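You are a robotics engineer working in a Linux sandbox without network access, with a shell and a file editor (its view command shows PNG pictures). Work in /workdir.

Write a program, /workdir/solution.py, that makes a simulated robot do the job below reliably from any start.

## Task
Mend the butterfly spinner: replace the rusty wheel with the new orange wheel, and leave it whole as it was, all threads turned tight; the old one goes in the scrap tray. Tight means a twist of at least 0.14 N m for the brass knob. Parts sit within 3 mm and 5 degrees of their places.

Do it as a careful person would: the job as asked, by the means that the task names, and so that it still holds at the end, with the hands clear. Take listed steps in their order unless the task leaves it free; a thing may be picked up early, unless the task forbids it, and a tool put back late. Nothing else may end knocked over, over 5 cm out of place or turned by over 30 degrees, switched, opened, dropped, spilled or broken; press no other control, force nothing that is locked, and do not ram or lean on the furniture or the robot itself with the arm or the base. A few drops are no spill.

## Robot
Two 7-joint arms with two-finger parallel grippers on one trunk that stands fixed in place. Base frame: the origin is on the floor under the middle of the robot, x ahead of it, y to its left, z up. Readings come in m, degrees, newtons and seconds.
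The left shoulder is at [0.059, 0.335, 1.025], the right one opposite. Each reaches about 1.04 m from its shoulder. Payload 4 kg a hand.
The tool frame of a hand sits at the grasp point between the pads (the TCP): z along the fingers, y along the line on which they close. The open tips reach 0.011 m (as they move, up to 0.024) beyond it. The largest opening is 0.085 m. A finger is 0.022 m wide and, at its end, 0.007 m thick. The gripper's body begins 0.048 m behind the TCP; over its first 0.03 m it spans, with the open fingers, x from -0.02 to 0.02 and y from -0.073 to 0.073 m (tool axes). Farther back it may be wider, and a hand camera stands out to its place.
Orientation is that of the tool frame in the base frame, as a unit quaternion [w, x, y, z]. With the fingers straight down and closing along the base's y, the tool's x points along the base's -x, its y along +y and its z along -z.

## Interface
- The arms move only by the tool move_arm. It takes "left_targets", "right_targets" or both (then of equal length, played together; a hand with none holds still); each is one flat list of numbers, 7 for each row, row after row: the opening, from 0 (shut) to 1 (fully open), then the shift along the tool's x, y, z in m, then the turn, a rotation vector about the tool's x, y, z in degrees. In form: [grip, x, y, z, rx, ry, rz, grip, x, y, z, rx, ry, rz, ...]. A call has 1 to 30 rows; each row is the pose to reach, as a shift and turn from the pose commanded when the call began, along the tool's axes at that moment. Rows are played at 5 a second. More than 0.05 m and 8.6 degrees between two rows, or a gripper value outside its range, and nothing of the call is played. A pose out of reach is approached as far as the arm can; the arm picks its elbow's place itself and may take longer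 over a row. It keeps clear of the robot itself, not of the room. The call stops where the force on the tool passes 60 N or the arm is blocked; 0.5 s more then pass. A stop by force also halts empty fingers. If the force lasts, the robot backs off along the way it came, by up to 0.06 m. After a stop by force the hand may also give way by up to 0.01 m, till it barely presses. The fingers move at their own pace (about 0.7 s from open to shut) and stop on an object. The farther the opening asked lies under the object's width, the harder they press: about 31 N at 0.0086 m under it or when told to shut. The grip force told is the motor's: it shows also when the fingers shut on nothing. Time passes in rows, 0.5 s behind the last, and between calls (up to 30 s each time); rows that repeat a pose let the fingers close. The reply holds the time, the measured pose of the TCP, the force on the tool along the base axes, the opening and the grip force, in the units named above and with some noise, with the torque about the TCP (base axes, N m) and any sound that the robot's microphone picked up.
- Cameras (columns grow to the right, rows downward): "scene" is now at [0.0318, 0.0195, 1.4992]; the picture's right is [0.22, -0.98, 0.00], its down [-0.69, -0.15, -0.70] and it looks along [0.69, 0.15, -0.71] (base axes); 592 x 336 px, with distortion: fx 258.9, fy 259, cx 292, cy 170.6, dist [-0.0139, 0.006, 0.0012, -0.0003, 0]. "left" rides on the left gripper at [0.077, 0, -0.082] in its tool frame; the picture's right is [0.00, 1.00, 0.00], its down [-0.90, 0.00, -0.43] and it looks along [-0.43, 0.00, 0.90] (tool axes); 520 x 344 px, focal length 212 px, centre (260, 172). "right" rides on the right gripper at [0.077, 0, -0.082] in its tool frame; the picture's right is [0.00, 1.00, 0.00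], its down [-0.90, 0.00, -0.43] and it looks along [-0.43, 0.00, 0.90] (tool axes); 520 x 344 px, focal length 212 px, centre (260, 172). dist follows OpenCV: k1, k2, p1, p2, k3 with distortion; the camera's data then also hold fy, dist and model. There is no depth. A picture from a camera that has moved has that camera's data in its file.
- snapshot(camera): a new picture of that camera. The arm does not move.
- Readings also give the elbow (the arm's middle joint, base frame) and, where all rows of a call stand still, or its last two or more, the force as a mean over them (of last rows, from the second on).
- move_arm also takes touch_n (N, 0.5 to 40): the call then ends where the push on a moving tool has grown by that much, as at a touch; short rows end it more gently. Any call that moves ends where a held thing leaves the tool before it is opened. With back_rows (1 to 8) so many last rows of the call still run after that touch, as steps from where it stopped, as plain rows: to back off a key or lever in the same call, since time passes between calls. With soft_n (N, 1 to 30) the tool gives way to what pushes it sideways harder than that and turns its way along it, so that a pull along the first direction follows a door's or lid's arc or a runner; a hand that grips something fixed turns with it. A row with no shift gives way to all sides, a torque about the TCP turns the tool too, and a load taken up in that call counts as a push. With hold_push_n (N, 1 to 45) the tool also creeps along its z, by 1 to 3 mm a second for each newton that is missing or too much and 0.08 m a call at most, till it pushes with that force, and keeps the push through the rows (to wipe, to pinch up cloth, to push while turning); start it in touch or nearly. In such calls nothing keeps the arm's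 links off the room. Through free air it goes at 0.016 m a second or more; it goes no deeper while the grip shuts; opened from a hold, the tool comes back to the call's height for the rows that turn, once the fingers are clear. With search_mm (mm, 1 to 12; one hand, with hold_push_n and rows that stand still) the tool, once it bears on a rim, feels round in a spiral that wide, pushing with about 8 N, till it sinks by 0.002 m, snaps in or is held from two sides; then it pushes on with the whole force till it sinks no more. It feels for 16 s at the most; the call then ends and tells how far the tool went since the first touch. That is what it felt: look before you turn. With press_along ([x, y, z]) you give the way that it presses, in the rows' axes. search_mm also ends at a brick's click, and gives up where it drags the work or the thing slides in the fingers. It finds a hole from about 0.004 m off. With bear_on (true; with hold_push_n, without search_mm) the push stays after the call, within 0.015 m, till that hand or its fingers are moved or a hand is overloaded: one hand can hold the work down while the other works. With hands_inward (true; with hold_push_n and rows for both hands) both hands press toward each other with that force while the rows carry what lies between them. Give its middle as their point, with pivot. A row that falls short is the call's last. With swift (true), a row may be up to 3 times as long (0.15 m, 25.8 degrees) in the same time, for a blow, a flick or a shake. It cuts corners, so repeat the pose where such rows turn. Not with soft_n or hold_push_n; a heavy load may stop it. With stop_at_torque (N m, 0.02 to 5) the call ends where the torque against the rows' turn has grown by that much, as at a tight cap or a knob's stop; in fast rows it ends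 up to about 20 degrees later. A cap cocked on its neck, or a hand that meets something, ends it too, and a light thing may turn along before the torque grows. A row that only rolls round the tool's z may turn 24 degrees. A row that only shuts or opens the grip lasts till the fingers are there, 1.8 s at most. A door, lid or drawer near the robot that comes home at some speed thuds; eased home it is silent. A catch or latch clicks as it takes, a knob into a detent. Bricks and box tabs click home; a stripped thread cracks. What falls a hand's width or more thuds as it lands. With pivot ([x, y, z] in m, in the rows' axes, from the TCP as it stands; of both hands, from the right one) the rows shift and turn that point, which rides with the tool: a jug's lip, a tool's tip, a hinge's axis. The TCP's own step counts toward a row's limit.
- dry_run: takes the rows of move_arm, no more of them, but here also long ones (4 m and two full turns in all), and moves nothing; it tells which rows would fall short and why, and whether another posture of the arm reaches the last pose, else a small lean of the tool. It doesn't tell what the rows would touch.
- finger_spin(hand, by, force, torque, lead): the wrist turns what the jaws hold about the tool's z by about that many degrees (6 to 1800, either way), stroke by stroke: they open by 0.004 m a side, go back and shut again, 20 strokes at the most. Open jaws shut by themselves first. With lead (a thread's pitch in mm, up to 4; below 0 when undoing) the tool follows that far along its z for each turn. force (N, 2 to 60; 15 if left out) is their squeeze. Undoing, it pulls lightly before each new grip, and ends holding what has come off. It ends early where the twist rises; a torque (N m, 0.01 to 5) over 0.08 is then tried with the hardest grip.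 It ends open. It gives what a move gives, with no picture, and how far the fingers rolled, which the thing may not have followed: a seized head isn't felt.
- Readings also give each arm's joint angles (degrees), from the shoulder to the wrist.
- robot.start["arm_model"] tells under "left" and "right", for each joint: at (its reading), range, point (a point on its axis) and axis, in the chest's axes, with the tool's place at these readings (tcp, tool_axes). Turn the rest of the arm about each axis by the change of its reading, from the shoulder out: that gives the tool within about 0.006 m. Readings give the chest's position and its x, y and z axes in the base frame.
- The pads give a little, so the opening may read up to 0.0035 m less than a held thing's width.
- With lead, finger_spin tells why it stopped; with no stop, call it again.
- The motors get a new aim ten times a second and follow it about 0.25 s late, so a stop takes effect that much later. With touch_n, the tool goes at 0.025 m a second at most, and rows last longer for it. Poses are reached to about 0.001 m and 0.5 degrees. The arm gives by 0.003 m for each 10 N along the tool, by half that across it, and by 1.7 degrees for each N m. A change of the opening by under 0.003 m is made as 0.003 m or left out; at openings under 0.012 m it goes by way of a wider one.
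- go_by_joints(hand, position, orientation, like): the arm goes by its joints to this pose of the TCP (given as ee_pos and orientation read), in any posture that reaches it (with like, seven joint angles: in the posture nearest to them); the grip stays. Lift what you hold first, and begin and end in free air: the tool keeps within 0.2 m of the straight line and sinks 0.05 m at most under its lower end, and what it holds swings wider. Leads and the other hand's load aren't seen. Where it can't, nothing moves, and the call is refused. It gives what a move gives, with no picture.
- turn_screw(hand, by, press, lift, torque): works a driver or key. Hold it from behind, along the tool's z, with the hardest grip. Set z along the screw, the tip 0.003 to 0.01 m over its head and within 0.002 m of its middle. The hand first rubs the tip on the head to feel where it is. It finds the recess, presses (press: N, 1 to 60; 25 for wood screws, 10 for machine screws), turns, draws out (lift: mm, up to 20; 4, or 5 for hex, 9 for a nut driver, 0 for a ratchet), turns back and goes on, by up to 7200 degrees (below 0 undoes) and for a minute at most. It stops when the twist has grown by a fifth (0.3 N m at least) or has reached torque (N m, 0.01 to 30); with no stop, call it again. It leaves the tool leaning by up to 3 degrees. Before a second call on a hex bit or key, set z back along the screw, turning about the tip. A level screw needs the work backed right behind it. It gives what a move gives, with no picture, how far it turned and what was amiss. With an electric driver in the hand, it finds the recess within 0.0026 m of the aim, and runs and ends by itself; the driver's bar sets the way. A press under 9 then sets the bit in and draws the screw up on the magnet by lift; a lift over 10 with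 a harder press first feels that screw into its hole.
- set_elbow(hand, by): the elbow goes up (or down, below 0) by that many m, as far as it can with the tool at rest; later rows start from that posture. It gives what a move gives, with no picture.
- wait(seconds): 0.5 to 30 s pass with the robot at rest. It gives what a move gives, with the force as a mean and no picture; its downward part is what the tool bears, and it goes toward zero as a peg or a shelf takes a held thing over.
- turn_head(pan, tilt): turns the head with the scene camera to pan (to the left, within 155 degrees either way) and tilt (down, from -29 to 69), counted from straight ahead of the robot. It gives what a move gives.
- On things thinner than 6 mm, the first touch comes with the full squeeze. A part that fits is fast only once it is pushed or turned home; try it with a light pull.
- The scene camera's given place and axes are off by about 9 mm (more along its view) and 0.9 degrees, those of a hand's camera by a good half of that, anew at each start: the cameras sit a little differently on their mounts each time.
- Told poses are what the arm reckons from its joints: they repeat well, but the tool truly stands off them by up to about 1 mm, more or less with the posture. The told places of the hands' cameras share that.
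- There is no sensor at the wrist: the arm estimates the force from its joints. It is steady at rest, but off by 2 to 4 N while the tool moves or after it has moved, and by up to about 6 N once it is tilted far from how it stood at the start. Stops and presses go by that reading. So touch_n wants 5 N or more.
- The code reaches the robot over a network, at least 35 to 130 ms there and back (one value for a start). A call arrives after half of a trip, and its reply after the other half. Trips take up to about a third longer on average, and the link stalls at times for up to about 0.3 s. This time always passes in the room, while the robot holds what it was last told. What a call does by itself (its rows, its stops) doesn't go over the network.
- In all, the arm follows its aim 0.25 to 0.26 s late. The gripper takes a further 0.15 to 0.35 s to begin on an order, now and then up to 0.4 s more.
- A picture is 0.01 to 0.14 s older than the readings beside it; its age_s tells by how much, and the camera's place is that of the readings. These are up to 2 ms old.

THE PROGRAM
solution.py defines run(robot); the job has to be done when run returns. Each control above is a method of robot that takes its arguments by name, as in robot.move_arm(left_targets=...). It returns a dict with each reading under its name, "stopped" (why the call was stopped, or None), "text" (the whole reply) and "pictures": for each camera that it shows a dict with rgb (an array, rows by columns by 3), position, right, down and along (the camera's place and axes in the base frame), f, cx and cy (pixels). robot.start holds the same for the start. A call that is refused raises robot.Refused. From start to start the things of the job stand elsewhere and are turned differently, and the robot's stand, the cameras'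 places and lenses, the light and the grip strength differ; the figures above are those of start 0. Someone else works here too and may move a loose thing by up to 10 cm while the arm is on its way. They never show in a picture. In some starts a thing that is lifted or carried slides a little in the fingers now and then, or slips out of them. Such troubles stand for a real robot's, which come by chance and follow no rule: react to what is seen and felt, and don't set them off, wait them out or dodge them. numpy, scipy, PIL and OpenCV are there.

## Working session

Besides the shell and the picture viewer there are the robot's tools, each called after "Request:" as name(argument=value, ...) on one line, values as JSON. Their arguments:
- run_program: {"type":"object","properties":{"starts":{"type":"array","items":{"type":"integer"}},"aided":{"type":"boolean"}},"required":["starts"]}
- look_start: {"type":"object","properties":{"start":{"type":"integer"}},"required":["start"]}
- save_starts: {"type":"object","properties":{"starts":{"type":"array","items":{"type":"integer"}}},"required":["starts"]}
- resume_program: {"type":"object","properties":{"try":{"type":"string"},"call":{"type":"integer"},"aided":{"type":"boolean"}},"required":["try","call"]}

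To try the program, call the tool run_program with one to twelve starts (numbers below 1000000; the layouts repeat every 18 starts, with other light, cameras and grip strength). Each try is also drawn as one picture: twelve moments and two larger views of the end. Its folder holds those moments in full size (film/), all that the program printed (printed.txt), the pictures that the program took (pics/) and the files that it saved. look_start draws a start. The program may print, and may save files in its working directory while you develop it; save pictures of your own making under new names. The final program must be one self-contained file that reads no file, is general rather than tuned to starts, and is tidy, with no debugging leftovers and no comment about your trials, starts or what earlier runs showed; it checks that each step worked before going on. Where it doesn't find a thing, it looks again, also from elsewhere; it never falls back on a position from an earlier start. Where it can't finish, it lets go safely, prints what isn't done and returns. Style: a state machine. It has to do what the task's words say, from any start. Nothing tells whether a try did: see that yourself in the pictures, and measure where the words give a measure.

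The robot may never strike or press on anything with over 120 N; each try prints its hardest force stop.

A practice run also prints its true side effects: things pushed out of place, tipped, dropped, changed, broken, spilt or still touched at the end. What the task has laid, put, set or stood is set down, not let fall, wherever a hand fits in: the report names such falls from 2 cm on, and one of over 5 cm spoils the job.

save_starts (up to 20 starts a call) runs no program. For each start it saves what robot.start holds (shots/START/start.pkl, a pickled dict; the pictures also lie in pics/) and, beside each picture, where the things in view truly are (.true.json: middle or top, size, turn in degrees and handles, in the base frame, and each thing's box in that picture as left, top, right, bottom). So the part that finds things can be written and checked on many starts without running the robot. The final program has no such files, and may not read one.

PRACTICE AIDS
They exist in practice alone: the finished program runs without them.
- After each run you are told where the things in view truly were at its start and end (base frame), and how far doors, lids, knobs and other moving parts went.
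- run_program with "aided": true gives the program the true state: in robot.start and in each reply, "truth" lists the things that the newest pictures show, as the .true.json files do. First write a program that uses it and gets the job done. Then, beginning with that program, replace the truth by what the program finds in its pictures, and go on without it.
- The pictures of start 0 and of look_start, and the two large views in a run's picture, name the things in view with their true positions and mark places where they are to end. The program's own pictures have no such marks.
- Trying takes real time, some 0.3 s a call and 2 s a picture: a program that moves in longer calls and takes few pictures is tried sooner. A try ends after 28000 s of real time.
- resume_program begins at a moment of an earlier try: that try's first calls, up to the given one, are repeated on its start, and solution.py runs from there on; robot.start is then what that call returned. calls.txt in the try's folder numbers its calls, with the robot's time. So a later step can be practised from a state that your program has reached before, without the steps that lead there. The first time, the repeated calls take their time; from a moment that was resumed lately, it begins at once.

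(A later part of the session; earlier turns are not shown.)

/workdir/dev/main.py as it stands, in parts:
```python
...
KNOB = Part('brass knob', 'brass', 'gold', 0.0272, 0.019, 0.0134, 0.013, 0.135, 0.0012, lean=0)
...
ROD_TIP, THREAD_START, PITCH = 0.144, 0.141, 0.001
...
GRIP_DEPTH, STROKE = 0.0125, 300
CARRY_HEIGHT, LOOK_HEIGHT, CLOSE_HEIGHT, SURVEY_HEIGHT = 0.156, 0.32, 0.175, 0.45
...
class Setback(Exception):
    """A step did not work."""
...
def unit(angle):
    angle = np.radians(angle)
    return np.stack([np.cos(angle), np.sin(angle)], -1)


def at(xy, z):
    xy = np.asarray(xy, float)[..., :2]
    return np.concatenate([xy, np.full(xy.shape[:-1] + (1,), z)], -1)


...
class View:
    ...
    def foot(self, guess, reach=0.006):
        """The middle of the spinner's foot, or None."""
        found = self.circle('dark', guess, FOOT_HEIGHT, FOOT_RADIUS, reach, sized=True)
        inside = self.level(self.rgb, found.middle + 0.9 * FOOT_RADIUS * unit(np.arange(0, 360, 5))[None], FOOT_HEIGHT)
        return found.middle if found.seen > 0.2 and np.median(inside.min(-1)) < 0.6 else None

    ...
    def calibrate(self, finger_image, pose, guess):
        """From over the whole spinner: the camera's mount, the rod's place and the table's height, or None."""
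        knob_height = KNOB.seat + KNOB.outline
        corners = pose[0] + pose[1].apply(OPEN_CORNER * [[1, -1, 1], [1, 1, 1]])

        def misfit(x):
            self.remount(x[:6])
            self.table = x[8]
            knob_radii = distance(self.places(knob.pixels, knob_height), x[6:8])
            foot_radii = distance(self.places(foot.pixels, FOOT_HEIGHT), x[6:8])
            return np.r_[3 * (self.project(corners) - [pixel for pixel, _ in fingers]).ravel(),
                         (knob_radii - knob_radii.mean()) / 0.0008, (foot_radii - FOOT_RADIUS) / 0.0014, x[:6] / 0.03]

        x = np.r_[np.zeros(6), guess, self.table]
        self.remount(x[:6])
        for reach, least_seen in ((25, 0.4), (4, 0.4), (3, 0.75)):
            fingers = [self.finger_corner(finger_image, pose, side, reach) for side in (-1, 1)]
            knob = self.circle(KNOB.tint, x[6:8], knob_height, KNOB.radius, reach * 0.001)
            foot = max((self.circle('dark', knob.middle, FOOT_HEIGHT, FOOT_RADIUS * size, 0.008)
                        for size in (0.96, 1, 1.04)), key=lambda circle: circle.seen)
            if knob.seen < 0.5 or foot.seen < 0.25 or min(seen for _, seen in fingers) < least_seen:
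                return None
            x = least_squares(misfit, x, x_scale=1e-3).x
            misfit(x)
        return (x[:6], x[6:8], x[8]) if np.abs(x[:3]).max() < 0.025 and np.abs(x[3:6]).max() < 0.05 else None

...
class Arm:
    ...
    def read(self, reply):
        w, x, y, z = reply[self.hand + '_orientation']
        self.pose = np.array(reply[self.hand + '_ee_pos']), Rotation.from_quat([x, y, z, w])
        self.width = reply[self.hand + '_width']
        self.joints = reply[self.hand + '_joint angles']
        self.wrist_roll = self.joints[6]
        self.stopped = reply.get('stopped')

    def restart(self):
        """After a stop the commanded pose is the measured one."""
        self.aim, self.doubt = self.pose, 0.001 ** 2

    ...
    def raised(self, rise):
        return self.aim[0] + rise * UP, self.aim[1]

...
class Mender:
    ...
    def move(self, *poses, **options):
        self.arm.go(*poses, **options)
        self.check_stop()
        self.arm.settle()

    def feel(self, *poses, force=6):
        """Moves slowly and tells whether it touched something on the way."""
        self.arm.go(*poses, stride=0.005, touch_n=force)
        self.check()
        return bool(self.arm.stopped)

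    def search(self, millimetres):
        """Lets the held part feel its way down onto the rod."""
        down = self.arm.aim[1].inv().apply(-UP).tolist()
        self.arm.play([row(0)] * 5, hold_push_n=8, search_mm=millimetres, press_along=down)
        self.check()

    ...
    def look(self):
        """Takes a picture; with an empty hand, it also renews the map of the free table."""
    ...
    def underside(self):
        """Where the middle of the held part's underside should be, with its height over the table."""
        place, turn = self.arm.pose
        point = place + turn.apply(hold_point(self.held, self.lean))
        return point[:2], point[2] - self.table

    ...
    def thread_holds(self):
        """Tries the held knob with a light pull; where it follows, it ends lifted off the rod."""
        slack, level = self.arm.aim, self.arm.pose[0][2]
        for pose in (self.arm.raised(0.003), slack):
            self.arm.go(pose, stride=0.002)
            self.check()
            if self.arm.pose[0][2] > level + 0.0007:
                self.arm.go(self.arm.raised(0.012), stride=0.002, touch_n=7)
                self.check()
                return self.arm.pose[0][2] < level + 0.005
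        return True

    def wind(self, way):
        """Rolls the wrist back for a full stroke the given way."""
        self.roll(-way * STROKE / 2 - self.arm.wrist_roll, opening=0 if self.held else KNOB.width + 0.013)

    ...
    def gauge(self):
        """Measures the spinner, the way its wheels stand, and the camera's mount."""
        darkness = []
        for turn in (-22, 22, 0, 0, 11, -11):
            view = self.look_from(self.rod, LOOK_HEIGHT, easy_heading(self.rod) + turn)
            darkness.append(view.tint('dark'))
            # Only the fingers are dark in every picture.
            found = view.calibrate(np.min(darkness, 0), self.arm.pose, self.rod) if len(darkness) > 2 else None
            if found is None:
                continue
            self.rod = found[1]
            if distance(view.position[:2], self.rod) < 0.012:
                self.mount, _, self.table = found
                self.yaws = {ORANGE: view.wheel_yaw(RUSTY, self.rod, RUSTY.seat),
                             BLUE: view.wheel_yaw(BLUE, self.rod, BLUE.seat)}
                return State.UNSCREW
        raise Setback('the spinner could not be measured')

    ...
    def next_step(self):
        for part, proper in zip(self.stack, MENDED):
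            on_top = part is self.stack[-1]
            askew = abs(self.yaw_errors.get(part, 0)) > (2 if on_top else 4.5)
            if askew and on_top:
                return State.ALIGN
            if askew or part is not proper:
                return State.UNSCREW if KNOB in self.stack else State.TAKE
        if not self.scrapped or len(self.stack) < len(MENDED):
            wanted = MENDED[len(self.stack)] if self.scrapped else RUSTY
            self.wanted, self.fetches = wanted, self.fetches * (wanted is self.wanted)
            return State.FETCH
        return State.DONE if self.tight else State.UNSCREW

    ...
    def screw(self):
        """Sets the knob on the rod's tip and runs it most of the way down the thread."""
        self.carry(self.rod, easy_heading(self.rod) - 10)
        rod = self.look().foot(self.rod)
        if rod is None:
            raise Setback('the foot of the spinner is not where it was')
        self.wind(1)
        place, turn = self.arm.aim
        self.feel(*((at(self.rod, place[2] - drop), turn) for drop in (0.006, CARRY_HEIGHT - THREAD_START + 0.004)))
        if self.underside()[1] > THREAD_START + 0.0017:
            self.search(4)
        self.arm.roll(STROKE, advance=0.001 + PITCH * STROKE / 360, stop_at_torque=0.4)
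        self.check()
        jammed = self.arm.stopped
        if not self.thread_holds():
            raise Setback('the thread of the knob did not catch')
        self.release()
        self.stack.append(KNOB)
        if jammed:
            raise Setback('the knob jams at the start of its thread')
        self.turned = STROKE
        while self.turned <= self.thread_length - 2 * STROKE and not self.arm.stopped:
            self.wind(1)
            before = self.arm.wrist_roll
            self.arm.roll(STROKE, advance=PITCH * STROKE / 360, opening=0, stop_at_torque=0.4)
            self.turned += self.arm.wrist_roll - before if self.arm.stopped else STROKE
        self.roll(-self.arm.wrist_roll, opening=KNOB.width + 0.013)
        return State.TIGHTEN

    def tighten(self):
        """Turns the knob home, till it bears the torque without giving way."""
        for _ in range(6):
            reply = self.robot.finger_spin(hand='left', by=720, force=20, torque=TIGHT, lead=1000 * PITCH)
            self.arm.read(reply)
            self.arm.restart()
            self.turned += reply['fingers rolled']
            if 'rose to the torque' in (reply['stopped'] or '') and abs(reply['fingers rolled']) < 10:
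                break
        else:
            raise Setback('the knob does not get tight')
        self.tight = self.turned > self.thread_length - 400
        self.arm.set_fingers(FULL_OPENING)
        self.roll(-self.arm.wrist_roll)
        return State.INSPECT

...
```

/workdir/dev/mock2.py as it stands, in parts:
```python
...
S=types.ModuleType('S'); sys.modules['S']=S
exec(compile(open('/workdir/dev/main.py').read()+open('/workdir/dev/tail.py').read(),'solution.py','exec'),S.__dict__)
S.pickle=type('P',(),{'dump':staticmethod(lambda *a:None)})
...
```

```bash
cd /workdir && awk '/^## SCREW/{c++} c==1' runs/018_start315/log.txt | head -44 | cut -c1-260; echo; awk '/^## UNSCREW/{c++} c==1' runs/018_start315/log.txt | head -50 | cut -c1-200
```

```text
## SCREW brass knob
 195  354.4 move_a p [604.4, 148.8, 920.4] F [-1.7, -1.5, -2.4] w 27.3 j [7, 44, -23, 68, 17, 71, -11] e 1.33   
 196        pic 
            = foot ('', [604.6, 148.1])
 197  357.0 move_a p [604.8, 148.6, 920.5] F [-0.7, -2.3, -1.2] w 27.3 j [50, 60, 79, 71, -58, 90, -102] e 1.23   
 198  358.7 move_a p [604.4, 149.1, 909.2] F [-0.8, 0.3, -0.2] w 27.3 j [50, 60, 78, 72, -58, 89, -102] e 1.23 {'touch_n': 6} stopped in row 5 (left hand): the force on the tool changed by as much as was asked; the commanded pose now lies on the row's line 
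 199  364.7 move_a p [604.1, 149.8, 906.2] F [0.1, -0.8, -0.4] w 27.3 j [50, 60, 77, 71, -57, 89, -103] e 1.23 {'hold_push_n': 8, 'search_mm': 4, 'press_along': [-0.0029888906894254487, -0.005203550658096113, 0.9999819946344011]} stopped in row 5 (left hand): 
 200  369.6 move_a p [604.0, 149.2, 905.3] F [-3.3, -2.4, 0.6] w 26.9 j [-8, 58, -66, 68, 51, 83, 130] e 1.25 {'stop_at_torque': 0.4}  
 201  370.6 move_a p [604.0, 149.2, 905.3] F [-2.4, -3.3, -3.9] w 27.3 j [-8, 58, -66, 68, 51, 83, 130] e 1.25   
 202  371.6 move_a p [604.0, 149.2, 905.3] F [-3.2, -2.7, 0.7] w 27.3 j [-8, 58, -66, 68, 51, 83, 130] e 1.25   
 203  373.2 move_a p [604.0, 149.2, 905.3] F [-0.2, -1.3, -0.8] w 43.7 j [-8, 58, -66, 68, 51, 83, 130] e 1.25   
 204  378.0 move_a p [604.2, 149.8, 903.9] F [1.0, -2.0, -2.3] w 40.6 j [49, 58, 73, 72, -54, 86, -84] e 1.24   
 205  383.4 move_a p [604.4, 149.4, 903.0] F [0.8, -3.1, -0.2] w 27.7 j [-10, 64, -78, 68, 62, 90, 145] e 1.21 {'stop_at_torque': 0.4}  
 206  389.0 move_a p [604.1, 149.4, 903.4] F [-0.1, -1.5, -1.9] w 40.2 j [48, 57, 70, 71, -52, 85, -80] e 1.25   
 207  394.4 move_a p [604.3, 149.4, 902.5] F [-1.6, -3.2, -0.1] w 27.3 j [-11, 67, -84, 68, 67, 93, 148] e 1.19 {'stop_at_torque': 0.4}  
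 208  399.8 move_a p [604.2, 149.7, 902.7] F [-0.8, -2.0, -1.3] w 40.6 j [49, 58, 72, 72, -53, 86, -78] e 1.24   
 209  405.5 move_a p [604.2, 149.5, 901.2] F [-2.5, -1.4, -0.8] w 27.3 j [-10, 66, -81, 68, 64, 91, 151] e 1.2 {'stop_at_torque': 0.4}  
 210  410.9 move_a p [604.3, 149.1, 901.7] F [-0.1, 0.1, -1.6] w 40.6 j [49, 58, 72, 72, -54, 85, -78] e 1.24   
 211  416.6 move_a p [604.5, 149.2, 900.9] F [0.2, -4.4, -2.2] w 26.9 j [-11, 66, -80, 69, 64, 91, 150] e 1.2 {'stop_at_torque': 0.4}  
 212  422.1 move_a p [604.4, 149.4, 901.4] F [-0.4, -1.6, -2.5] w 40.6 j [49, 58, 72, 71, -54, 86, -78] e 1.24   
 213  427.8 move_a p [604.3, 149.5, 900.2] F [-0.1, -3.4, -1.7] w 26.9 j [-10, 66, -80, 68, 64, 91, 150] e 1.2 {'stop_at_torque': 0.4}  
 214  430.9 move_a p [604.5, 148.9, 901.3] F [-0.7, -0.9, -2.0] w 40.6 j [35, 46, 34, 71, -25, 72, 55] e 1.32   
## TIGHTEN 
 215  471.3 finger p [604.6, 149.5, 899.0] F [1.1, -0.8, -1.5] w 41.7 j [20, 43, 3, 70, -2, 68, 45] e 1.33 {'hand': 'left', 'by': 720, 'force': 20, 'torque': 0.3, 'lead': 1.0} the twist at the wrist rose to the torque asked for ['fingers rolled: 343.0', 'strok
 216  483.3 finger p [604.3, 149.9, 899.0] F [-1.3, -1.7, -1.1] w 41.7 j [20, 43, 3, 70, -2, 68, 45] e 1.33 {'hand': 'left', 'by': 720, 'force': 20, 'torque': 0.3, 'lead': 1.0} the twist at the wrist rose to the torque asked for ['fingers rolled: 0.0', 'stroke
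 217  484.7 move_a p [604.3, 149.8, 899.0] F [-1.1, -1.7, -1.0] w 84.6 j [20, 43, 3, 70, -2, 68, 45] e 1.33   
 218  485.8 move_a p [605.0, 149.6, 899.0] F [-1.3, -0.8, -3.2] w 84.6 j [37, 47, 38, 71, -27, 72, 18] e 1.31   
## INSPECT 
 219  487.5 move_a p [594.0, 150.0, 948.8] F [1.3, -1.6, -2.2] w 84.6 j [56, 26, 44, 115, -54, 12, 38] e 1.4   
 220        pic 
            = foot ('', [604.8, 149.7])
            = wheel_yaw ('orange wheel', 34.6)
            = wheel_yaw ('blue wheel', -25.7)
## RECOVER 
 221  489.2 move_a p [515.0, 200.9, 1082.8] F [0.3, -1.6, -1.1] w 84.6 j [89, 19, 90, 101, -22, 55, 5] e 1.42   

## UNSCREW 
  11   22.7 move_a p [604.6, 148.9, 902.5] F [0.1, -0.4, -1.2] w 85.0 j [19, 42, 1, 71, -1, 67, 1] e 1.34   
  12   26.5 move_a p [604.1, 149.5, 901.8] F [-1.2, -0.2, -1.4] w 40.6 j [-8, 56, -61, 70, 48, 80, 119] e 1.26   
  13   27.9 move_a p [604.1, 149.4, 901.8] F [-1.0, -0.3, -1.1] w 27.7 j [-8, 56, -61, 70, 48, 80, 119] e 1.26   
  14   32.8 move_a p [603.9, 149.9, 902.6] F [-3.6, 0.5, -1.4] w 26.9 j [48, 56, 68, 72, -50, 82, -118] e 1.26   
  15   33.8 move_a p [603.9, 149.9, 902.6] F [-3.3, 1.8, -7.1] w 26.9 j [48, 56, 68, 72, -50, 82, -118] e 1.26   
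  16   34.8 move_a p [603.9, 149.9, 902.6] F [-4.4, 2.2, -1.4] w 26.9 j [48, 56, 68, 72, -50, 82, -118] e 1.26   
  17   40.0 move_a p [604.8, 149.3, 903.1] F [-0.3, -0.6, -0.8] w 40.6 j [-7, 56, -60, 69, 46, 79, 88] e 1.27   
  18   41.4 move_a p [604.5, 149.6, 903.1] F [-0.6, 1.1, -0.3] w 27.3 j [-7, 55, -59, 69, 46, 79, 88] e 1.27   
  19   46.4 move_a p [604.4, 149.6, 903.6] F [-1.6, 0.4, -2.4] w 27.3 j [51, 63, 82, 72, -62, 91, -145] e 1.21   
  20   47.5 move_a p [604.5, 149.6, 903.6] F [-0.2, -0.4, -9.1] w 27.3 j [51, 63, 82, 72, -62, 91, -145] e 1.21   
  21   48.5 move_a p [604.5, 149.6, 903.6] F [-1.8, -0.6, -2.4] w 27.3 j [51, 63, 82, 72, -62, 91, -145] e 1.21   
  22   54.0 move_a p [604.9, 149.5, 904.3] F [-0.6, -2.0, -2.0] w 40.6 j [-8, 56, -61, 69, 47, 80, 82] e 1.27   
  23   55.6 move_a p [604.0, 149.3, 903.8] F [-0.4, -1.8, -0.2] w 27.7 j [-8, 56, -60, 69, 47, 79, 82] e 1.27   
  24   60.5 move_a p [603.9, 149.9, 904.5] F [-0.6, 1.9, -1.7] w 27.7 j [50, 61, 78, 72, -59, 89, -151] e 1.23   
  25   61.5 move_a p [603.9, 149.9, 904.5] F [0.6, 0.8, -8.1] w 27.7 j [50, 60, 78, 72, -58, 89, -151] e 1.23   
  26   62.5 move_a p [603.9, 149.9, 904.5] F [-1.0, 0.6, -1.6] w 27.7 j [50, 60, 78, 72, -59, 89, -151] e 1.23   
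  27   68.0 move_a p [604.5, 149.3, 905.2] F [-0.7, 0.2, -2.5] w 41.0 j [-9, 57, -64, 69, 50, 81, 82] e 1.26   
  28   69.4 move_a p [604.1, 149.4, 904.7] F [-1.5, 0.4, -2.2] w 27.7 j [-8, 57, -64, 69, 50, 81, 81] e 1.26   
  29   74.2 move_a p [603.8, 149.8, 905.5] F [-0.9, 1.3, -1.1] w 27.3 j [51, 65, 86, 73, -65, 94, -148] e 1.2   
  30   75.2 move_a p [603.8, 149.8, 905.5] F [0.6, 0.5, -7.3] w 27.3 j [51, 64, 86, 73, -64, 93, -148] e 1.2   
  31   76.2 move_a p [603.8, 149.8, 905.5] F [-0.8, 0.4, -1.1] w 27.3 j [51, 64, 86, 73, -64, 93, -148] e 1.2   
  32   81.6 move_a p [604.9, 149.9, 905.3] F [-0.4, -1.5, -1.1] w 40.6 j [-10, 60, -70, 69, 55, 84, 77] e 1.24   
  33   83.0 move_a p [604.2, 149.2, 905.2] F [0.7, -2.0, -0.8] w 27.7 j [-10, 60, -69, 69, 54, 84, 77] e 1.24   
  34   87.8 move_a p [603.6, 149.7, 906.0] F [-0.4, 2.2, -1.7] w 27.3 j [51, 62, 82, 72, -61, 91, -152] e 1.22   
  35   88.8 move_a p [603.6, 149.7, 906.0] F [0.9, 1.1, -8.2] w 27.3 j [51, 62, 82, 72, -61, 91, -151] e 1.22   
  36   89.8 move_a p [603.6, 149.7, 906.0] F [-0.5, 0.9, -1.7] w 27.3 j [51, 62, 81, 72, -61, 91, -151] e 1.22   
  37   95.4 move_a p [604.0, 149.9, 906.3] F [0.3, 0.0, -2.4] w 40.6 j [-9, 57, -65, 69, 50, 82, 80] e 1.26   
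  38   96.6 move_a p [604.5, 149.5, 905.8] F [-0.4, -0.2, -2.1] w 26.9 j [-8, 58, -64, 69, 50, 82, 80] e 1.26   
  39  101.4 move_a p [604.2, 149.7, 906.6] F [-0.9, 1.7, -1.3] w 26.9 j [51, 64, 86, 72, -65, 94, -149] e 1.2   
  40  102.3 move_a p [604.2, 149.8, 906.6] F [0.5, 0.2, -8.3] w 26.9 j [51, 64, 86, 72, -64, 94, -149] e 1.2   
  41  103.3 move_a p [604.2, 149.8, 906.6] F [-0.8, 0.1, -1.2] w 26.9 j [51, 64, 86, 72, -64, 94, -149] e 1.2   
  42  108.7 move_a p [604.5, 150.0, 907.1] F [1.7, -1.3, -1.9] w 40.6 j [-10, 60, -70, 69, 55, 84, 77] e 1.24   
  43  110.1 move_a p [604.3, 149.7, 906.7] F [2.1, -1.6, -1.1] w 27.3 j [-10, 60, -70, 69, 55, 84, 77] e 1.24   
  44  115.0 move_a p [604.3, 149.4, 907.7] F [-1.2, 0.4, -1.7] w 27.3 j [50, 61, 79, 72, -59, 90, -152] e 1.22   
  45  116.0 move_a p [604.3, 149.4, 907.7] F [0.1, -0.4, -8.7] w 27.3 j [50, 61, 79, 72, -59, 90, -152] e 1.23   
  46  117.0 move_a p [604.3, 149.4, 907.7] F [-1.4, -0.6, -1.6] w 27.3 j [50, 61, 79, 72, -59, 90, -152] e 1.23   
  47  122.5 move_a p [604.9, 150.7, 908.1] F [-0.9, -2.3, -2.4] w 40.6 j [-10, 60, -70, 69, 55, 85, 79] e 1.24   
  48  123.9 move_a p [604.7, 149.9, 908.0] F [-0.6, -1.4, -2.8] w 27.3 j [-10, 60, -70, 69, 55, 85, 79] e 1.24   
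  49  128.7 move_a p [604.6, 149.1, 908.7] F [0.4, -0.6, -1.2] w 27.3 j [50, 61, 79, 72, -59, 90, -151] e 1.22   
  50  129.7 move_a p [604.5, 149.1, 911.5] F [-0.9, -1.5, -3.2] w 27.3 j [50, 60, 79, 71, -58, 90, -151] e 1.23   
  51  131.7 move_a p [604.1, 149.2, 923.9] F [1.3, 0.2, -3.7] w 27.3 j [50, 59, 79, 70, -58, 91, -151] e 1.23 {'touch_n': 7}  
  52  134.2 move_a p [604.4, 149.7, 924.2] F [-0.3, 0.2, -2.3] w 27.3 j [0, 47, -38, 68, 28, 74, -55] e 1.31   
## PARK brass knob
  53  136.8 move_a p [594.6, 364.4, 806.9] F [-1.0, -1.7, -1.3] w 27.3 j [-24, 51, -36, 85, 34, 55, -35] e 1.29   
  54  139.4 move_a p [594.3, 364.1, 766.9] F [-0.9, -0.4, 0.1] w 27.3 j [-23, 54, -34, 86, 36, 50, -36] e 1.27 {'touch_n': 5} stopped in row 10 (left hand): the force on the tool changed by as much as
  55  140.8 move_a p [594.3, 364.1, 766.9] F [-0.8, -0.7, -0.1] w 43.7 j [-23, 54, -34, 86, 36, 50, -36] e 1.27   
  56  141.8 move_a p [593.4, 364.8, 827.0] F [0.4, -1.6, -2.4] w 43.7 j [-24, 49, -36, 84, 32, 57, -34] e 1.3   
  57  143.9 move_a p [535.9, 348.8, 948.8] F [0.9, 0.9, -1.8] w 85.0 j [2, 13, -3, 128, 76, 12, -90] e 1.44   
  58        pic 
```

```bash
cd /workdir && python3 - <<'EOF'
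p='dev/main.py'; s=open(p).read()
def rep(a,b,n=1):
    global s
    assert s.count(a)==n,(a,s.count(a)); s=s.replace(a,b)
rep("((25, 0.4), (4, 0.4), (3, 0.75))","((25, 0.4), (4, 0.4), (3, 0.55))")
rep("for turn in (-22, 22, 0, 0, 11, -11):","for turn in (-22, 22, 0, 0, -35, 0, 11, -11):")
rep("(2 if on_top else 4.5)","(2 if on_top else 3.8)")
rep('''        for pose in (self.arm.raised(0.003), slack):
''','''        for pose in (self.arm.raised(0.003 + max(level - slack[0][2], 0)), slack):
''')
rep('''    def wind(self, way):
''','''    def find_tip(self):
        """Lowers the held knob at place after place round the rod, till its bore drops over the tip."""
        place, turn = self.arm.aim
        bottom, highest = place[2] - CARRY_HEIGHT + THREAD_START - 0.004, 0
        self.move((at(self.rod, place[2] - 0.006), turn))
        for shift in np.vstack([[0, 0], 0.0017 * unit(np.arange(0, 360, 60)),
                                [0, 0], 0.0032 * unit(np.arange(0, 360, 30))]):
            over = self.arm.aim[0][2]
            if not self.feel(*((at(self.rod + shift, z), turn) for z in (over, bottom))):
                break
            highest = max(highest, self.underside()[1])
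            if self.underside()[1] < max(THREAD_START + 0.0014, highest - 0.002):
                return
            self.move(self.arm.raised(0.004))
        raise Setback('the knob does not go on the rod')

    def check_knob(self, opening):
        """Raises where the fingers, which should be round the knob, have closed further than that allows."""
        if self.arm.width < KNOB.width + opening - 0.004:
            raise Setback('the fingers did not close on the knob')

    def wind(self, way):
''')
rep('''        rod = self.look().foot(self.rod)
        if rod is None:
            raise Setback('the foot of the spinner is not where it was')
        self.wind(1)
        place, turn = self.arm.aim
        self.feel(*((at(self.rod, place[2] - drop), turn) for drop in (0.006, CARRY_HEIGHT - THREAD_START + 0.004)))
        if self.underside()[1] > THREAD_START + 0.0017:
            self.search(4)
''','''        if self.look().foot(self.rod) is None:
            raise Setback('the foot of the spinner is not where it was')
        self.wind(1)
        self.find_tip()
''')
open(p,'w').write(s)
EOF
grep -n "search(" dev/main.py; grep -h 'finger p' runs/01[58]_*/log.txt | sed 's/.* w \([0-9.]*\) j.*lead.: 1.0}/\1/' | cut -c1-120 | sort | uniq -c | sort -rn | head -50
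```

```text
631:    def search(self, millimetres):
1068:                        self.search(2)
      4 41.6 the twist at the wrist rose to the torque asked for ['fingers rolled: 0.0', 'strokes: 2']
      4 12.9  ['fingers rolled: 720.0', 'strokes: 5']
      2 42.4 the twist at the wrist rose to the torque asked for ['fingers rolled: 363.0', 'strokes: 5']
      2 41.7 the twist at the wrist rose to the torque asked for ['fingers rolled: 0.0', 'strokes: 2']
      2 41.6 the twist at the wrist rose to the torque asked for ['fingers rolled: 348.0', 'strokes: 5']
      2 41.6 the twist at the wrist rose to the torque asked for ['fingers rolled: 1.0', 'strokes: 2']
      2 41.2  ['fingers rolled: 720.0', 'strokes: 6']
      1 42.8 the twist at the wrist rose to the torque asked for ['fingers rolled: 368.0', 'strokes: 5']
      1 42.4 the twist at the wrist rose to the torque asked for ['fingers rolled: 377.0', 'strokes: 5']
      1 42.4 the twist at the wrist rose to the torque asked for ['fingers rolled: 362.0', 'strokes: 5']
      1 42.3 the twist at the wrist rose to the torque asked for ['fingers rolled: 359.0', 'strokes: 5']
      1 42.1 the twist at the wrist rose to the torque asked for ['fingers rolled: 1.0', 'strokes: 2']
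      1 41.7 the twist at the wrist rose to the torque asked for ['fingers rolled: 348.0', 'strokes: 5']
      1 41.7 the twist at the wrist rose to the torque asked for ['fingers rolled: 343.0', 'strokes: 5']
      1 41.6 the twist at the wrist rose to the torque asked for ['fingers rolled: 359.0', 'strokes: 5']
      1 41.6 the twist at the wrist rose to the torque asked for ['fingers rolled: 2.0', 'strokes: 2']
      1 41.5 the twist at the wrist rose to the torque asked for ['fingers rolled: 353.0', 'strokes: 5']
      1 41.5 the twist at the wrist rose to the torque asked for ['fingers rolled: 1.0', 'strokes: 2']
      1 41.5 the twist at the wrist rose to the torque asked for ['fingers rolled: 0.0', 'strokes: 2']
      1 41.4 the twist at the wrist rose to the torque asked for ['fingers rolled: 358.0', 'strokes: 5']
      1 41.4 the twist at the wrist rose to the torque asked for ['fingers rolled: 0.0', 'strokes: 2']
      1 41.2 the twist at the wrist rose to the torque asked for ['fingers rolled: 173.0', 'strokes: 4']
      1 41.2 the twist at the wrist rose to the torque asked for ['fingers rolled: 0.0', 'strokes: 2']
      1 41.1 the twist at the wrist rose to the torque asked for ['fingers rolled: 343.0', 'strokes: 5']
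      1 41.1 the twist at the wrist rose to the torque asked for ['fingers rolled: 0.0', 'strokes: 2']
      1 12.9 it turns too hard, or the strokes slip, at about 0.13 N m ['fingers rolled: 416.0', 'strokes: 5']
      1 12.9  ['fingers rolled: 720.0', 'strokes: 6']
```

```bash
cd /workdir && python3 - <<'EOF'
p='dev/main.py'; s=open(p).read()
def rep(a,b,n=1):
    global s
    assert s.count(a)==n,(a,s.count(a)); s=s.replace(a,b)
i=s.index("    def find_tip(self):"); j=s.index("    def wind(self, way):")
s=s[:i]+'''    def find_tip(self):
        """Lowers the held knob at place after place round the rod, till its bore drops over the tip."""
        place, turn = self.arm.aim
        over, down = (place[2] - CARRY_HEIGHT + height for height in (ROD_TIP + 0.006, THREAD_START - 0.004))
        shifts = [(0, 0), *0.0017 * unit(np.arange(0, 360, 60)), (0, 0), *0.0032 * unit(np.arange(0, 360, 30))]
        highest = 0
        for shift in shifts:
            self.feel(*((at(self.rod + shift, z), turn) for z in (over, down)))
            highest = max(highest, self.underside()[1])
            if self.underside()[1] < max(THREAD_START + 0.0014, highest - 0.002):
                return
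            self.move((at(self.arm.aim[0], over), turn))
        raise Setback('the knob does not go on the rod')

    def check_knob(self):
        """Raises where fingers that should be round the knob are closer together than it is wide."""
        if self.arm.width < KNOB.width - 0.003:
            raise Setback('the knob is not between the fingers')

'''+s[j:]
rep('''            self.turned += self.arm.wrist_roll - before if self.arm.stopped else STROKE
''','''            self.check_knob()
            self.turned += self.arm.wrist_roll - before if self.arm.stopped else STROKE
''')
rep('''            self.arm.restart()
            self.turned += reply['fingers rolled']
''','''            self.arm.restart()
            self.check_knob()
            self.turned += reply['fingers rolled']
''')
rep('''    def search(self, millimetres):''','''    def search(self):''')
rep("search_mm=millimetres","search_mm=2")
rep("self.search(2)","self.search()")
open(p,'w').write(s)
EOF
python3 dev/mock2.py 0 0 3 5 && python3 dev/mock2.py 0.004 0.01 3 5 7 9 11 2>&1 | tail -40; awk 'length>120' dev/main.py
```

```text
The spinner is mended.
3 370 thread 2150.0 [('rust', 0), ('gree', 1), ('blue', 1), ('red ', 1), ('bras', 1), ('oran', 1)] [ 0. -0.]
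The spinner is mended.
5 374 thread 2150.0 [('rust', 0), ('gree', 1), ('blue', 1), ('red ', 1), ('bras', 1), ('oran', 1)] [0. 0.]
   (shove) orange wheel
   (slip) red bead
      lies [0.77 0.5 ] [0.1  0.43] [-0.93 -0.37  0.  ]
PARK: the red bead slipped out of the fingers
   set down with tilt red bead 20
   (slip) blue wheel
      lies [0.67 0.2 ] [-0.    0.13] [-0.2  -0.62  0.76]
PARK: the blue wheel slipped out of the fingers
   (slip) rusty wheel
      lies [ 0.7  -0.03] [ 0.03 -0.1 ] [0.36 0.33 0.87]
SCRAP: the rusty wheel slipped out of the fingers
   (shove) blue wheel
   (shove) brass knob
   (slip) rusty wheel
      lies [ 0.67 -0.14] [ 0.  -0.2] [0.37 0.33 0.87]
SCRAP: the rusty wheel slipped out of the fingers
   (shove) brass knob
   (shove) orange wheel
FETCH: the brass knob is not where it was
   (slip) brass knob
      lies [0.6  0.15] [-0.07  0.08] [0. 0. 1.]
SCREW: the brass knob slipped out of the fingers
The spinner is mended.
3 635 thread 2150.0 [('rust', 0), ('gree', 1), ('blue', 1), ('red ', 1), ('bras', 1), ('oran', 1)] [-0. -0.]
   (shove) brass knob
   (slip) red bead
      lies [0.71 0.21] [0.04 0.13] [-0.51  0.86  0.  ]
THREAD: the red bead slipped out of the fingers
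   set down with tilt red bead 20
The spinner is mended.
5 422 thread 2150.0 [('rust', 0), ('gree', 1), ('blue', 1), ('red ', 1), ('bras', 1), ('oran', 1)] [0. 0.]
The spinner is mended.
7 368 thread 2150.0 [('rust', 0), ('gree', 1), ('blue', 1), ('red ', 1), ('bras', 1), ('oran', 1)] [0. 0.]
   (slip) orange wheel
THREAD: the orange wheel slipped out of the fingers
The spinner is mended.
9 373 thread 2150.0 [('rust', 0), ('gree', 1), ('blue', 1), ('red ', 1), ('bras', 1), ('oran', 1)] [ 0. -0.]
   (shove) blue wheel
The spinner is mended.
11 365 thread 2150.0 [('rust', 0), ('gree', 1), ('blue', 1), ('red ', 1), ('bras', 1), ('oran', 1)] [-0.  0.]
```

```bash
cd /workdir && cp dev/main.py dev/main_v6.py && cat dev/main.py dev/tail.py > solution.py && python3 -c "import ast;ast.parse(open('solution.py').read())"
```

```text
(no output)
```

Request:
run_program(starts=[396,397,398,399,400,401,402,403,404,405,406,407])

```text
start 396: the program ran to its end; ended at 486 s after 220 calls; force stops 0; side effects: none; picture: runs/019_start396/film.png
truly, at the start (base frame, m): cast iron spinner foot middle [0.715, 0.194, 0.812], turned -73.0 degrees; new orange wheel middle [0.693, 0.443, 0.756], turned 109.0 degrees; green bead middle [0.715, 0.194, 0.826], turned -73.0 degrees; blue wheel middle [0.729, 0.19, 0.85], turned -13.0 degrees; red bead middle [0.715, 0.194, 0.867], turned -73.0 degrees; brass knob middle [0.715, 0.194, 0.892], turned -73.0 degrees; rusty wheel middle [0.718, 0.178, 0.807], turned -73.0 degrees; spinner scrap top [0.748, -0.08, 0.744], turned -90.0 degrees
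truly, at the end (base frame, m): cast iron spinner foot middle [0.715, 0.194, 0.812], turned -73.0 degrees; new orange wheel middle [0.728, 0.202, 0.808], turned 45.0 degrees; green bead middle [0.715, 0.195, 0.826], turned -74.0 degrees; blue wheel middle [0.73, 0.19, 0.85], turned -13.0 degrees; red bead middle [0.715, 0.195, 0.867], turned -74.0 degrees; brass knob middle [0.715, 0.194, 0.892], turned 130.0 degrees; rusty wheel middle [0.75, -0.099, 0.759], turned -92.0 degrees; spinner scrap top [0.748, -0.08, 0.744], turned -90.0 degrees
The spinner is mended.

start 397: the program ran to its end; ended at 533 s after 244 calls; force stops 0; side effects: none; picture: runs/019_start397/film.png
truly, at the start (base frame, m): cast iron spinner foot middle [0.705, 0.117, 0.812], turned -95.0 degrees; new orange wheel middle [0.741, 0.471, 0.756], turned 85.0 degrees; green bead middle [0.705, 0.117, 0.826], turned -95.0 degrees; blue wheel middle [0.717, 0.107, 0.85], turned -35.0 degrees; red bead middle [0.705, 0.117, 0.867], turned -95.0 degrees; brass knob middle [0.705, 0.117, 0.892], turned -95.0 degrees; rusty wheel middle [0.702, 0.1, 0.807], turned -95.0 degrees; spinner scrap top [0.698, -0.18, 0.744], turned -90.0 degrees
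truly, at the end (base frame, m): cast iron spinner foot middle [0.705, 0.117, 0.812], turned -95.0 degrees; new orange wheel middle [0.721, 0.119, 0.808], turned 25.0 degrees; green bead middle [0.706, 0.117, 0.826], turned -95.0 degrees; blue wheel middle [0.717, 0.108, 0.85], turned -34.0 degrees; red bead middle [0.706, 0.117, 0.867], turned -95.0 degrees; brass knob middle [0.705, 0.117, 0.892], turned 126.0 degrees; rusty wheel middle [0.697, -0.199, 0.759], turned -113.0 degrees; spinner scrap top [0.698, -0.18, 0.744], turned -90.0 degrees
The spinner is mended.

start 398: the program ran to its end; ended at 501 s after 211 calls; force stops 0; side effects: none; picture: runs/019_start398/film.png
truly, at the start (base frame, m): cast iron spinner foot middle [0.655, 0.022, 0.812], turned -113.0 degrees; new orange wheel middle [0.709, 0.28, 0.756], turned 18.0 degrees; green bead middle [0.655, 0.022, 0.826], turned -113.0 degrees; blue wheel middle [0.663, 0.01, 0.85], turned -53.0 degrees; red bead middle [0.655, 0.022, 0.867], turned -113.0 degrees; brass knob middle [0.655, 0.022, 0.892], turned -113.0 degrees; rusty wheel middle [0.647, 0.008, 0.807], turned -113.0 degrees; spinner scrap top [0.698, -0.28, 0.744], turned -90.0 degrees
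truly, at the end (base frame, m): cast iron spinner foot middle [0.655, 0.023, 0.812], turned -113.0 degrees; new orange wheel middle [0.67, 0.021, 0.808], turned 8.0 degrees; green bead middle [0.655, 0.023, 0.826], turned -114.0 degrees; blue wheel middle [0.663, 0.01, 0.85], turned -54.0 degrees; red bead middle [0.655, 0.023, 0.867], turned -114.0 degrees; brass knob middle [0.655, 0.023, 0.892], turned 102.0 degrees; rusty wheel middle [0.692, -0.297, 0.759], turned -128.0 degrees; spinner scrap top [0.698, -0.28, 0.744], turned -90.0 degrees
The spinner is mended.

start 399: the program ran to its end; ended at 613 s after 304 calls; force stops 0; side effects: none; picture: runs/019_start399/film.png
truly, at the start (base frame, m): cast iron spinner foot middle [0.671, 0.069, 0.812], turned -113.0 degrees; new orange wheel middle [0.785, 0.304, 0.756], turned -60.0 degrees; green bead middle [0.671, 0.069, 0.826], turned -113.0 degrees; blue wheel middle [0.678, 0.056, 0.85], turned -53.0 degrees; brass knob middle [0.671, 0.069, 0.892], turned -113.0 degrees; rusty wheel middle [0.662, 0.054, 0.807], turned -113.0 degrees; spinner scrap top [0.748, -0.18, 0.744], turned -90.0 degrees
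truly, at the end (base frame, m): cast iron spinner foot middle [0.671, 0.069, 0.812], turned -114.0 degrees; new orange wheel middle [0.662, 0.057, 0.808], turned -113.0 degrees; green bead middle [0.671, 0.07, 0.826], turned -115.0 degrees; blue wheel middle [0.679, 0.057, 0.85], turned -54.0 degrees; red bead middle [0.671, 0.07, 0.867], turned -118.0 degrees; brass knob middle [0.671, 0.069, 0.892], turned 86.0 degrees; rusty wheel middle [0.748, -0.194, 0.759], turned -132.0 degrees; spinner scrap top [0.748, -0.18, 0.744], turned -90.0 degrees
THREAD: the blue wheel slipped out of the fingers
FETCH: the brass knob does not stand where it was seen
FETCH: the brass knob is hard to get at
The spinner is mended.

start 400: the program ran to its end; ended at 488 s after 209 calls; force stops 0; side effects: none; picture: runs/019_start400/film.png
truly, at the start (base frame, m): cast iron spinner foot middle [0.665, -0.006, 0.812], turned -111.0 degrees; new orange wheel middle [0.629, 0.188, 0.756], turned 88.0 degrees; green bead middle [0.665, -0.006, 0.826], turned -111.0 degrees; blue wheel middle [0.673, -0.019, 0.85], turned -51.0 degrees; red bead middle [0.665, -0.006, 0.867], turned -111.0 degrees; brass knob middle [0.665, -0.006, 0.892], turned -111.0 degrees; rusty wheel middle [0.657, -0.021, 0.807], turned -111.0 degrees; spinner scrap top [0.698, -0.28, 0.744], turned -90.0 degrees
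truly, at the end (base frame, m): cast iron spinner foot middle [0.665, -0.006, 0.812], turned -111.0 degrees; new orange wheel middle [0.658, 0.007, 0.808], turned 131.0 degrees; green bead middle [0.665, -0.006, 0.826], turned -111.0 degrees; blue wheel middle [0.673, -0.019, 0.85], turned -53.0 degrees; red bead middle [0.665, -0.006, 0.867], turned -112.0 degrees; brass knob middle [0.665, -0.006, 0.892], turned 118.0 degrees; rusty wheel middle [0.69, -0.298, 0.759], turned -125.0 degrees; spinner scrap top [0.698, -0.28, 0.744], turned -90.0 degrees
The spinner is mended.

start 401: the program ran to its end; ended at 536 s after 236 calls; force stops 0; side effects: none; picture: runs/019_start401/film.png
truly, at the start (base frame, m): cast iron spinner foot middle [0.674, 0.078, 0.812], turned -78.0 degrees; new orange wheel middle [0.719, 0.288, 0.756], turned 108.0 degrees; green bead middle [0.674, 0.078, 0.826], turned -78.0 degrees; blue wheel middle [0.688, 0.072, 0.85], turned -18.0 degrees; red bead middle [0.674, 0.078, 0.867], turned -78.0 degrees; brass knob middle [0.674, 0.078, 0.892], turned -78.0 degrees; rusty wheel middle [0.676, 0.061, 0.807], turned -78.0 degrees; spinner scrap top [0.698, -0.23, 0.744], turned -90.0 degrees
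truly, at the end (base frame, m): cast iron spinner foot middle [0.674, 0.078, 0.812], turned -79.0 degrees; new orange wheel middle [0.688, 0.085, 0.808], turned 41.0 degrees; green bead middle [0.674, 0.078, 0.826], turned -82.0 degrees; blue wheel middle [0.688, 0.072, 0.85], turned -17.0 degrees; red bead middle [0.674, 0.078, 0.867], turned -83.0 degrees; brass knob middle [0.674, 0.078, 0.892], turned -23.0 degrees; rusty wheel middle [0.7, -0.246, 0.759], turned -103.0 degrees; spinner scrap top [0.698, -0.23, 0.744], turned -90.0 degrees
The spinner is mended.

start 402: the program ran to its end; ended at 480 s after 209 calls; force stops 0; side effects: none; picture: runs/019_start402/film.png
truly, at the start (base frame, m): cast iron spinner foot middle [0.643, 0.146, 0.812], turned -138.0 degrees; new orange wheel middle [0.676, 0.445, 0.756], turned 153.0 degrees; green bead middle [0.643, 0.146, 0.826], turned -138.0 degrees; blue wheel middle [0.645, 0.131, 0.85], turned -78.0 degrees; brass knob middle [0.643, 0.146, 0.892], turned -138.0 degrees; rusty wheel middle [0.63, 0.136, 0.807], turned -138.0 degrees; spinner scrap top [0.698, -0.18, 0.744], turned -90.0 degrees
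truly, at the end (base frame, m): cast iron spinner foot middle [0.643, 0.146, 0.812], turned -138.0 degrees; new orange wheel middle [0.644, 0.16, 0.808], turned 101.0 degrees; green bead middle [0.644, 0.146, 0.826], turned -139.0 degrees; blue wheel middle [0.645, 0.131, 0.85], turned -78.0 degrees; red bead middle [0.643, 0.146, 0.867], turned -139.0 degrees; brass knob middle [0.643, 0.146, 0.892], turned -94.0 degrees; rusty wheel middle [0.688, -0.19, 0.759], turned -159.0 degrees; spinner scrap top [0.698, -0.18, 0.744], turned -90.0 degrees
The spinner is mended.

start 403: the program ran to its end; ended at 463 s after 208 calls; force stops 0; side effects: none; picture: runs/019_start403/film.png
truly, at the start (base frame, m): cast iron spinner foot middle [0.602, 0.015, 0.812], turned -83.0 degrees; new orange wheel middle [0.757, 0.238, 0.756], turned 122.0 degrees; green bead middle [0.602, 0.015, 0.826], turned -83.0 degrees; blue wheel middle [0.615, 0.008, 0.85], turned -23.0 degrees; brass knob middle [0.602, 0.015, 0.892], turned -83.0 degrees; rusty wheel middle [0.602, -0.002, 0.807], turned -83.0 degrees; spinner scrap top [0.698, -0.23, 0.744], turned -90.0 degrees
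truly, at the end (base frame, m): cast iron spinner foot middle [0.602, 0.015, 0.812], turned -83.0 degrees; new orange wheel middle [0.59, 0.024, 0.808], turned 157.0 degrees; green bead middle [0.602, 0.015, 0.826], turned -85.0 degrees; blue wheel middle [0.615, 0.008, 0.85], turned -24.0 degrees; red bead middle [0.602, 0.015, 0.867], turned -90.0 degrees; brass knob middle [0.602, 0.015, 0.892], turned 119.0 degrees; rusty wheel middle [0.697, -0.251, 0.759], turned -100.0 degrees; spinner scrap top [0.698, -0.23, 0.744], turned -90.0 degrees
The spinner is mended.

start 404: the program ran to its end; ended at 487 s after 211 calls; force stops 0; side effects: none; picture: runs/019_start404/film.png
truly, at the start (base frame, m): cast iron spinner foot middle [0.603, 0.138, 0.812], turned -91.0 degrees; new orange wheel middle [0.685, 0.434, 0.756], turned -95.0 degrees; green bead middle [0.603, 0.138, 0.826], turned -91.0 degrees; blue wheel middle [0.615, 0.129, 0.85], turned -31.0 degrees; red bead middle [0.603, 0.138, 0.867], turned -91.0 degrees; brass knob middle [0.603, 0.138, 0.892], turned -91.0 degrees; rusty wheel middle [0.601, 0.121, 0.807], turned -91.0 degrees; spinner scrap top [0.698, -0.23, 0.744], turned -90.0 degrees
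truly, at the end (base frame, m): cast iron spinner foot middle [0.603, 0.138, 0.812], turned -91.0 degrees; new orange wheel middle [0.599, 0.123, 0.808], turned -91.0 degrees; green bead middle [0.603, 0.138, 0.826], turned -88.0 degrees; blue wheel middle [0.615, 0.129, 0.85], turned -30.0 degrees; red bead middle [0.603, 0.138, 0.867], turned -89.0 degrees; brass knob middle [0.603, 0.138, 0.892], turned 91.0 degrees; rusty wheel middle [0.697, -0.248, 0.759], turned -112.0 degrees; spinner scrap top [0.698, -0.23, 0.744], turned -90.0 degrees
The spinner is mended.

start 405: the program ran to its end; ended at 500 s after 229 calls; force stops 0; side effects: none; picture: runs/019_start405/film.png
truly, at the start (base frame, m): cast iron spinner foot middle [0.604, 0.149, 0.812], turned -85.0 degrees; new orange wheel middle [0.743, 0.343, 0.756], turned 107.0 degrees; green bead middle [0.604, 0.149, 0.826], turned -85.0 degrees; blue wheel middle [0.617, 0.142, 0.85], turned -25.0 degrees; red bead middle [0.604, 0.149, 0.867], turned -85.0 degrees; brass knob middle [0.604, 0.149, 0.892], turned -85.0 degrees; rusty wheel middle [0.604, 0.132, 0.807], turned -85.0 degrees; spinner scrap top [0.698, -0.18, 0.744], turned -90.0 degrees; scrap tray middle [0.698, -0.18, 0.752], turned -90.0 degrees
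truly, at the end (base frame, m): cast iron spinner foot middle [0.604, 0.149, 0.812], turned -85.0 degrees; new orange wheel middle [0.619, 0.155, 0.808], turned 34.0 degrees; green bead middle [0.605, 0.149, 0.826], turned -83.0 degrees; blue wheel middle [0.617, 0.142, 0.85], turned -25.0 degrees; brass knob middle [0.604, 0.149, 0.892], turned -41.0 degrees; rusty wheel middle [0.699, -0.198, 0.759], turned -102.0 degrees; spinner scrap top [0.698, -0.18, 0.744], turned -90.0 degrees
FETCH: the blue wheel does not stand where it was seen
The spinner is mended.

start 406: the program ran to its end; ended at 689 s after 346 calls; force stops 0; side effects: none; picture: runs/019_start406/film.png
truly, at the start (base frame, m): cast iron spinner foot middle [0.633, 0.065, 0.812], turned -123.0 degrees; new orange wheel middle [0.726, 0.296, 0.756], turned -10.0 degrees; green bead middle [0.633, 0.065, 0.826], turned -123.0 degrees; blue wheel middle [0.638, 0.051, 0.85], turned -63.0 degrees; red bead middle [0.633, 0.065, 0.867], turned -123.0 degrees; brass knob middle [0.633, 0.065, 0.892], turned -123.0 degrees; rusty wheel middle [0.622, 0.052, 0.807], turned -123.0 degrees; spinner scrap top [0.698, -0.18, 0.744], turned -90.0 degrees
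truly, at the end (base frame, m): cast iron spinner foot middle [0.633, 0.065, 0.812], turned -123.0 degrees; new orange wheel middle [0.647, 0.061, 0.808], turned -3.0 degrees; green bead middle [0.632, 0.065, 0.826], turned 130.0 degrees; blue wheel middle [0.638, 0.051, 0.85], turned -64.0 degrees; red bead middle [0.632, 0.065, 0.867], turned -122.0 degrees; brass knob middle [0.633, 0.065, 0.892], turned 63.0 degrees; rusty wheel middle [0.691, -0.198, 0.759], turned -135.0 degrees; spinner scrap top [0.698, -0.18, 0.744], turned -90.0 degrees
THREAD: the orange wheel slipped out of the fingers
The spinner is mended.

start 407: the program ran to its end; ended at 483 s after 218 calls; force stops 0; side effects: none; picture: runs/019_start407/film.png
truly, at the start (base frame, m): cast iron spinner foot middle [0.678, 0.149, 0.812], turned -128.0 degrees; new orange wheel middle [0.847, 0.491, 0.756], turned 140.0 degrees; green bead middle [0.678, 0.149, 0.826], turned -128.0 degrees; blue wheel middle [0.682, 0.135, 0.85], turned -68.0 degrees; red bead middle [0.678, 0.149, 0.867], turned -128.0 degrees; brass knob middle [0.678, 0.149, 0.892], turned -128.0 degrees; rusty wheel middle [0.666, 0.137, 0.807], turned -128.0 degrees; spinner scrap top [0.748, -0.13, 0.744], turned -90.0 degrees
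truly, at the end (base frame, m): cast iron spinner foot middle [0.678, 0.149, 0.812], turned -128.0 degrees; new orange wheel middle [0.676, 0.164, 0.808], turned 112.0 degrees; green bead middle [0.678, 0.149, 0.826], turned -124.0 degrees; blue wheel middle [0.683, 0.134, 0.85], turned -68.0 degrees; red bead middle [0.678, 0.149, 0.867], turned -128.0 degrees; brass knob middle [0.678, 0.149, 0.892], turned 71.0 degrees; rusty wheel middle [0.736, -0.144, 0.759], turned -148.0 degrees; spinner scrap top [0.748, -0.13, 0.744], turned -90.0 degrees
The spinner is mended.
```

```bash
cd /workdir && for r in runs/019_*; do echo "$r: $(grep '^## ' $r/log.txt | awk '{printf "%s ", substr($2,1,3)}' | sed 's/INS //g')"; echo "    pecks: $(awk '/^## SCREW/{f=1;next} /^## /{f=0} f && /touch_n.: 6/' $r/log.txt | sed 's/.* p \(\[[^]]*\]\).*/\1/' | tr '\n' ' ')"; done; cat runs/019_start399/printed.txt
```

```text
runs/019_start396: SUR GAU UNS PAR TAK PAR TAK PAR TAK PAR TAK SCR FET THR ALI FET THR FET THR FET THR FET SCR TIG REC 
    pecks: [714.7, 194.4, 906.7] 
runs/019_start397: SUR GAU UNS PAR TAK PAR TAK PAR TAK PAR TAK SCR FET THR FET THR FET THR ALI ALI ALI FET THR FET SCR TIG REC 
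    pecks: [705.0, 116.5, 906.0] 
runs/019_start398: SUR GAU UNS PAR TAK PAR TAK PAR TAK PAR TAK SCR FET THR FET THR FET THR FET THR FET SCR TIG REC 
    pecks: [655.2, 24.0, 906.2] 
runs/019_start399: SUR GAU UNS PAR TAK PAR TAK PAR TAK PAR TAK SCR FET THR FET THR FET THR REC RES PAR FET THR ALI ALI FET THR FET REC FET REC RES PAR FET SCR TIG REC 
    pecks: [669.4, 67.5, 908.3] [672.4, 69.6, 908.6] [671.0, 69.3, 906.8] 
runs/019_start400: SUR GAU UNS PAR TAK PAR TAK PAR TAK PAR TAK SCR FET THR FET THR FET THR FET THR FET SCR TIG REC 
    pecks: [664.6, -5.5, 906.0] 
runs/019_start401: SUR GAU UNS PAR TAK PAR TAK PAR TAK PAR TAK SCR FET THR FET THR FET THR ALI ALI FET THR FET SCR TIG REC 
    pecks: [673.8, 75.1, 909.2] [676.0, 76.3, 909.0] [674.5, 77.2, 906.2] 
runs/019_start402: SUR GAU UNS PAR TAK PAR TAK PAR TAK PAR TAK SCR FET THR FET THR FET THR FET THR FET SCR TIG REC 
    pecks: [643.3, 145.9, 907.0] 
runs/019_start403: SUR GAU UNS PAR TAK PAR TAK PAR TAK PAR TAK SCR FET THR FET THR FET THR FET THR FET SCR TIG REC 
    pecks: [602.5, 14.3, 905.7] 
runs/019_start404: SUR GAU UNS PAR TAK PAR TAK PAR TAK PAR TAK SCR FET THR FET THR FET THR FET THR FET SCR TIG REC 
    pecks: [603.2, 137.4, 906.4] 
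runs/019_start405: SUR GAU UNS PAR TAK PAR TAK PAR TAK PAR TAK SCR FET THR ALI FET THR FET REC FET THR FET THR FET SCR TIG REC 
    pecks: [604.3, 149.6, 906.6] 
runs/019_start406: SUR GAU UNS PAR TAK PAR TAK PAR TAK PAR TAK SCR FET THR REC RES PAR FET THR FET THR FET THR ALI ALI TAK PAR TAK PAR ALI FET THR FET THR FET THR FET SCR TIG REC 
    pecks: [632.5, 66.9, 908.0] [634.6, 66.3, 908.0] [633.2, 67.9, 907.9] [632.0, 67.6, 907.9] [630.7, 66.3, 907.8] [632.4, 65.2, 904.8] 
runs/019_start407: SUR GAU UNS PAR TAK PAR TAK PAR TAK PAR TAK SCR FET THR FET THR FET THR FET THR FET SCR TIG REC 
    pecks: [679.2, 148.1, 908.4] [680.9, 149.6, 911.0] [680.3, 150.5, 911.3] [678.5, 150.7, 911.0] [677.5, 148.4, 911.0] [679.0, 148.0, 908.1] 
THREAD: the blue wheel slipped out of the fingers
FETCH: the brass knob does not stand where it was seen
FETCH: the brass knob is hard to get at
The spinner is mended.
```

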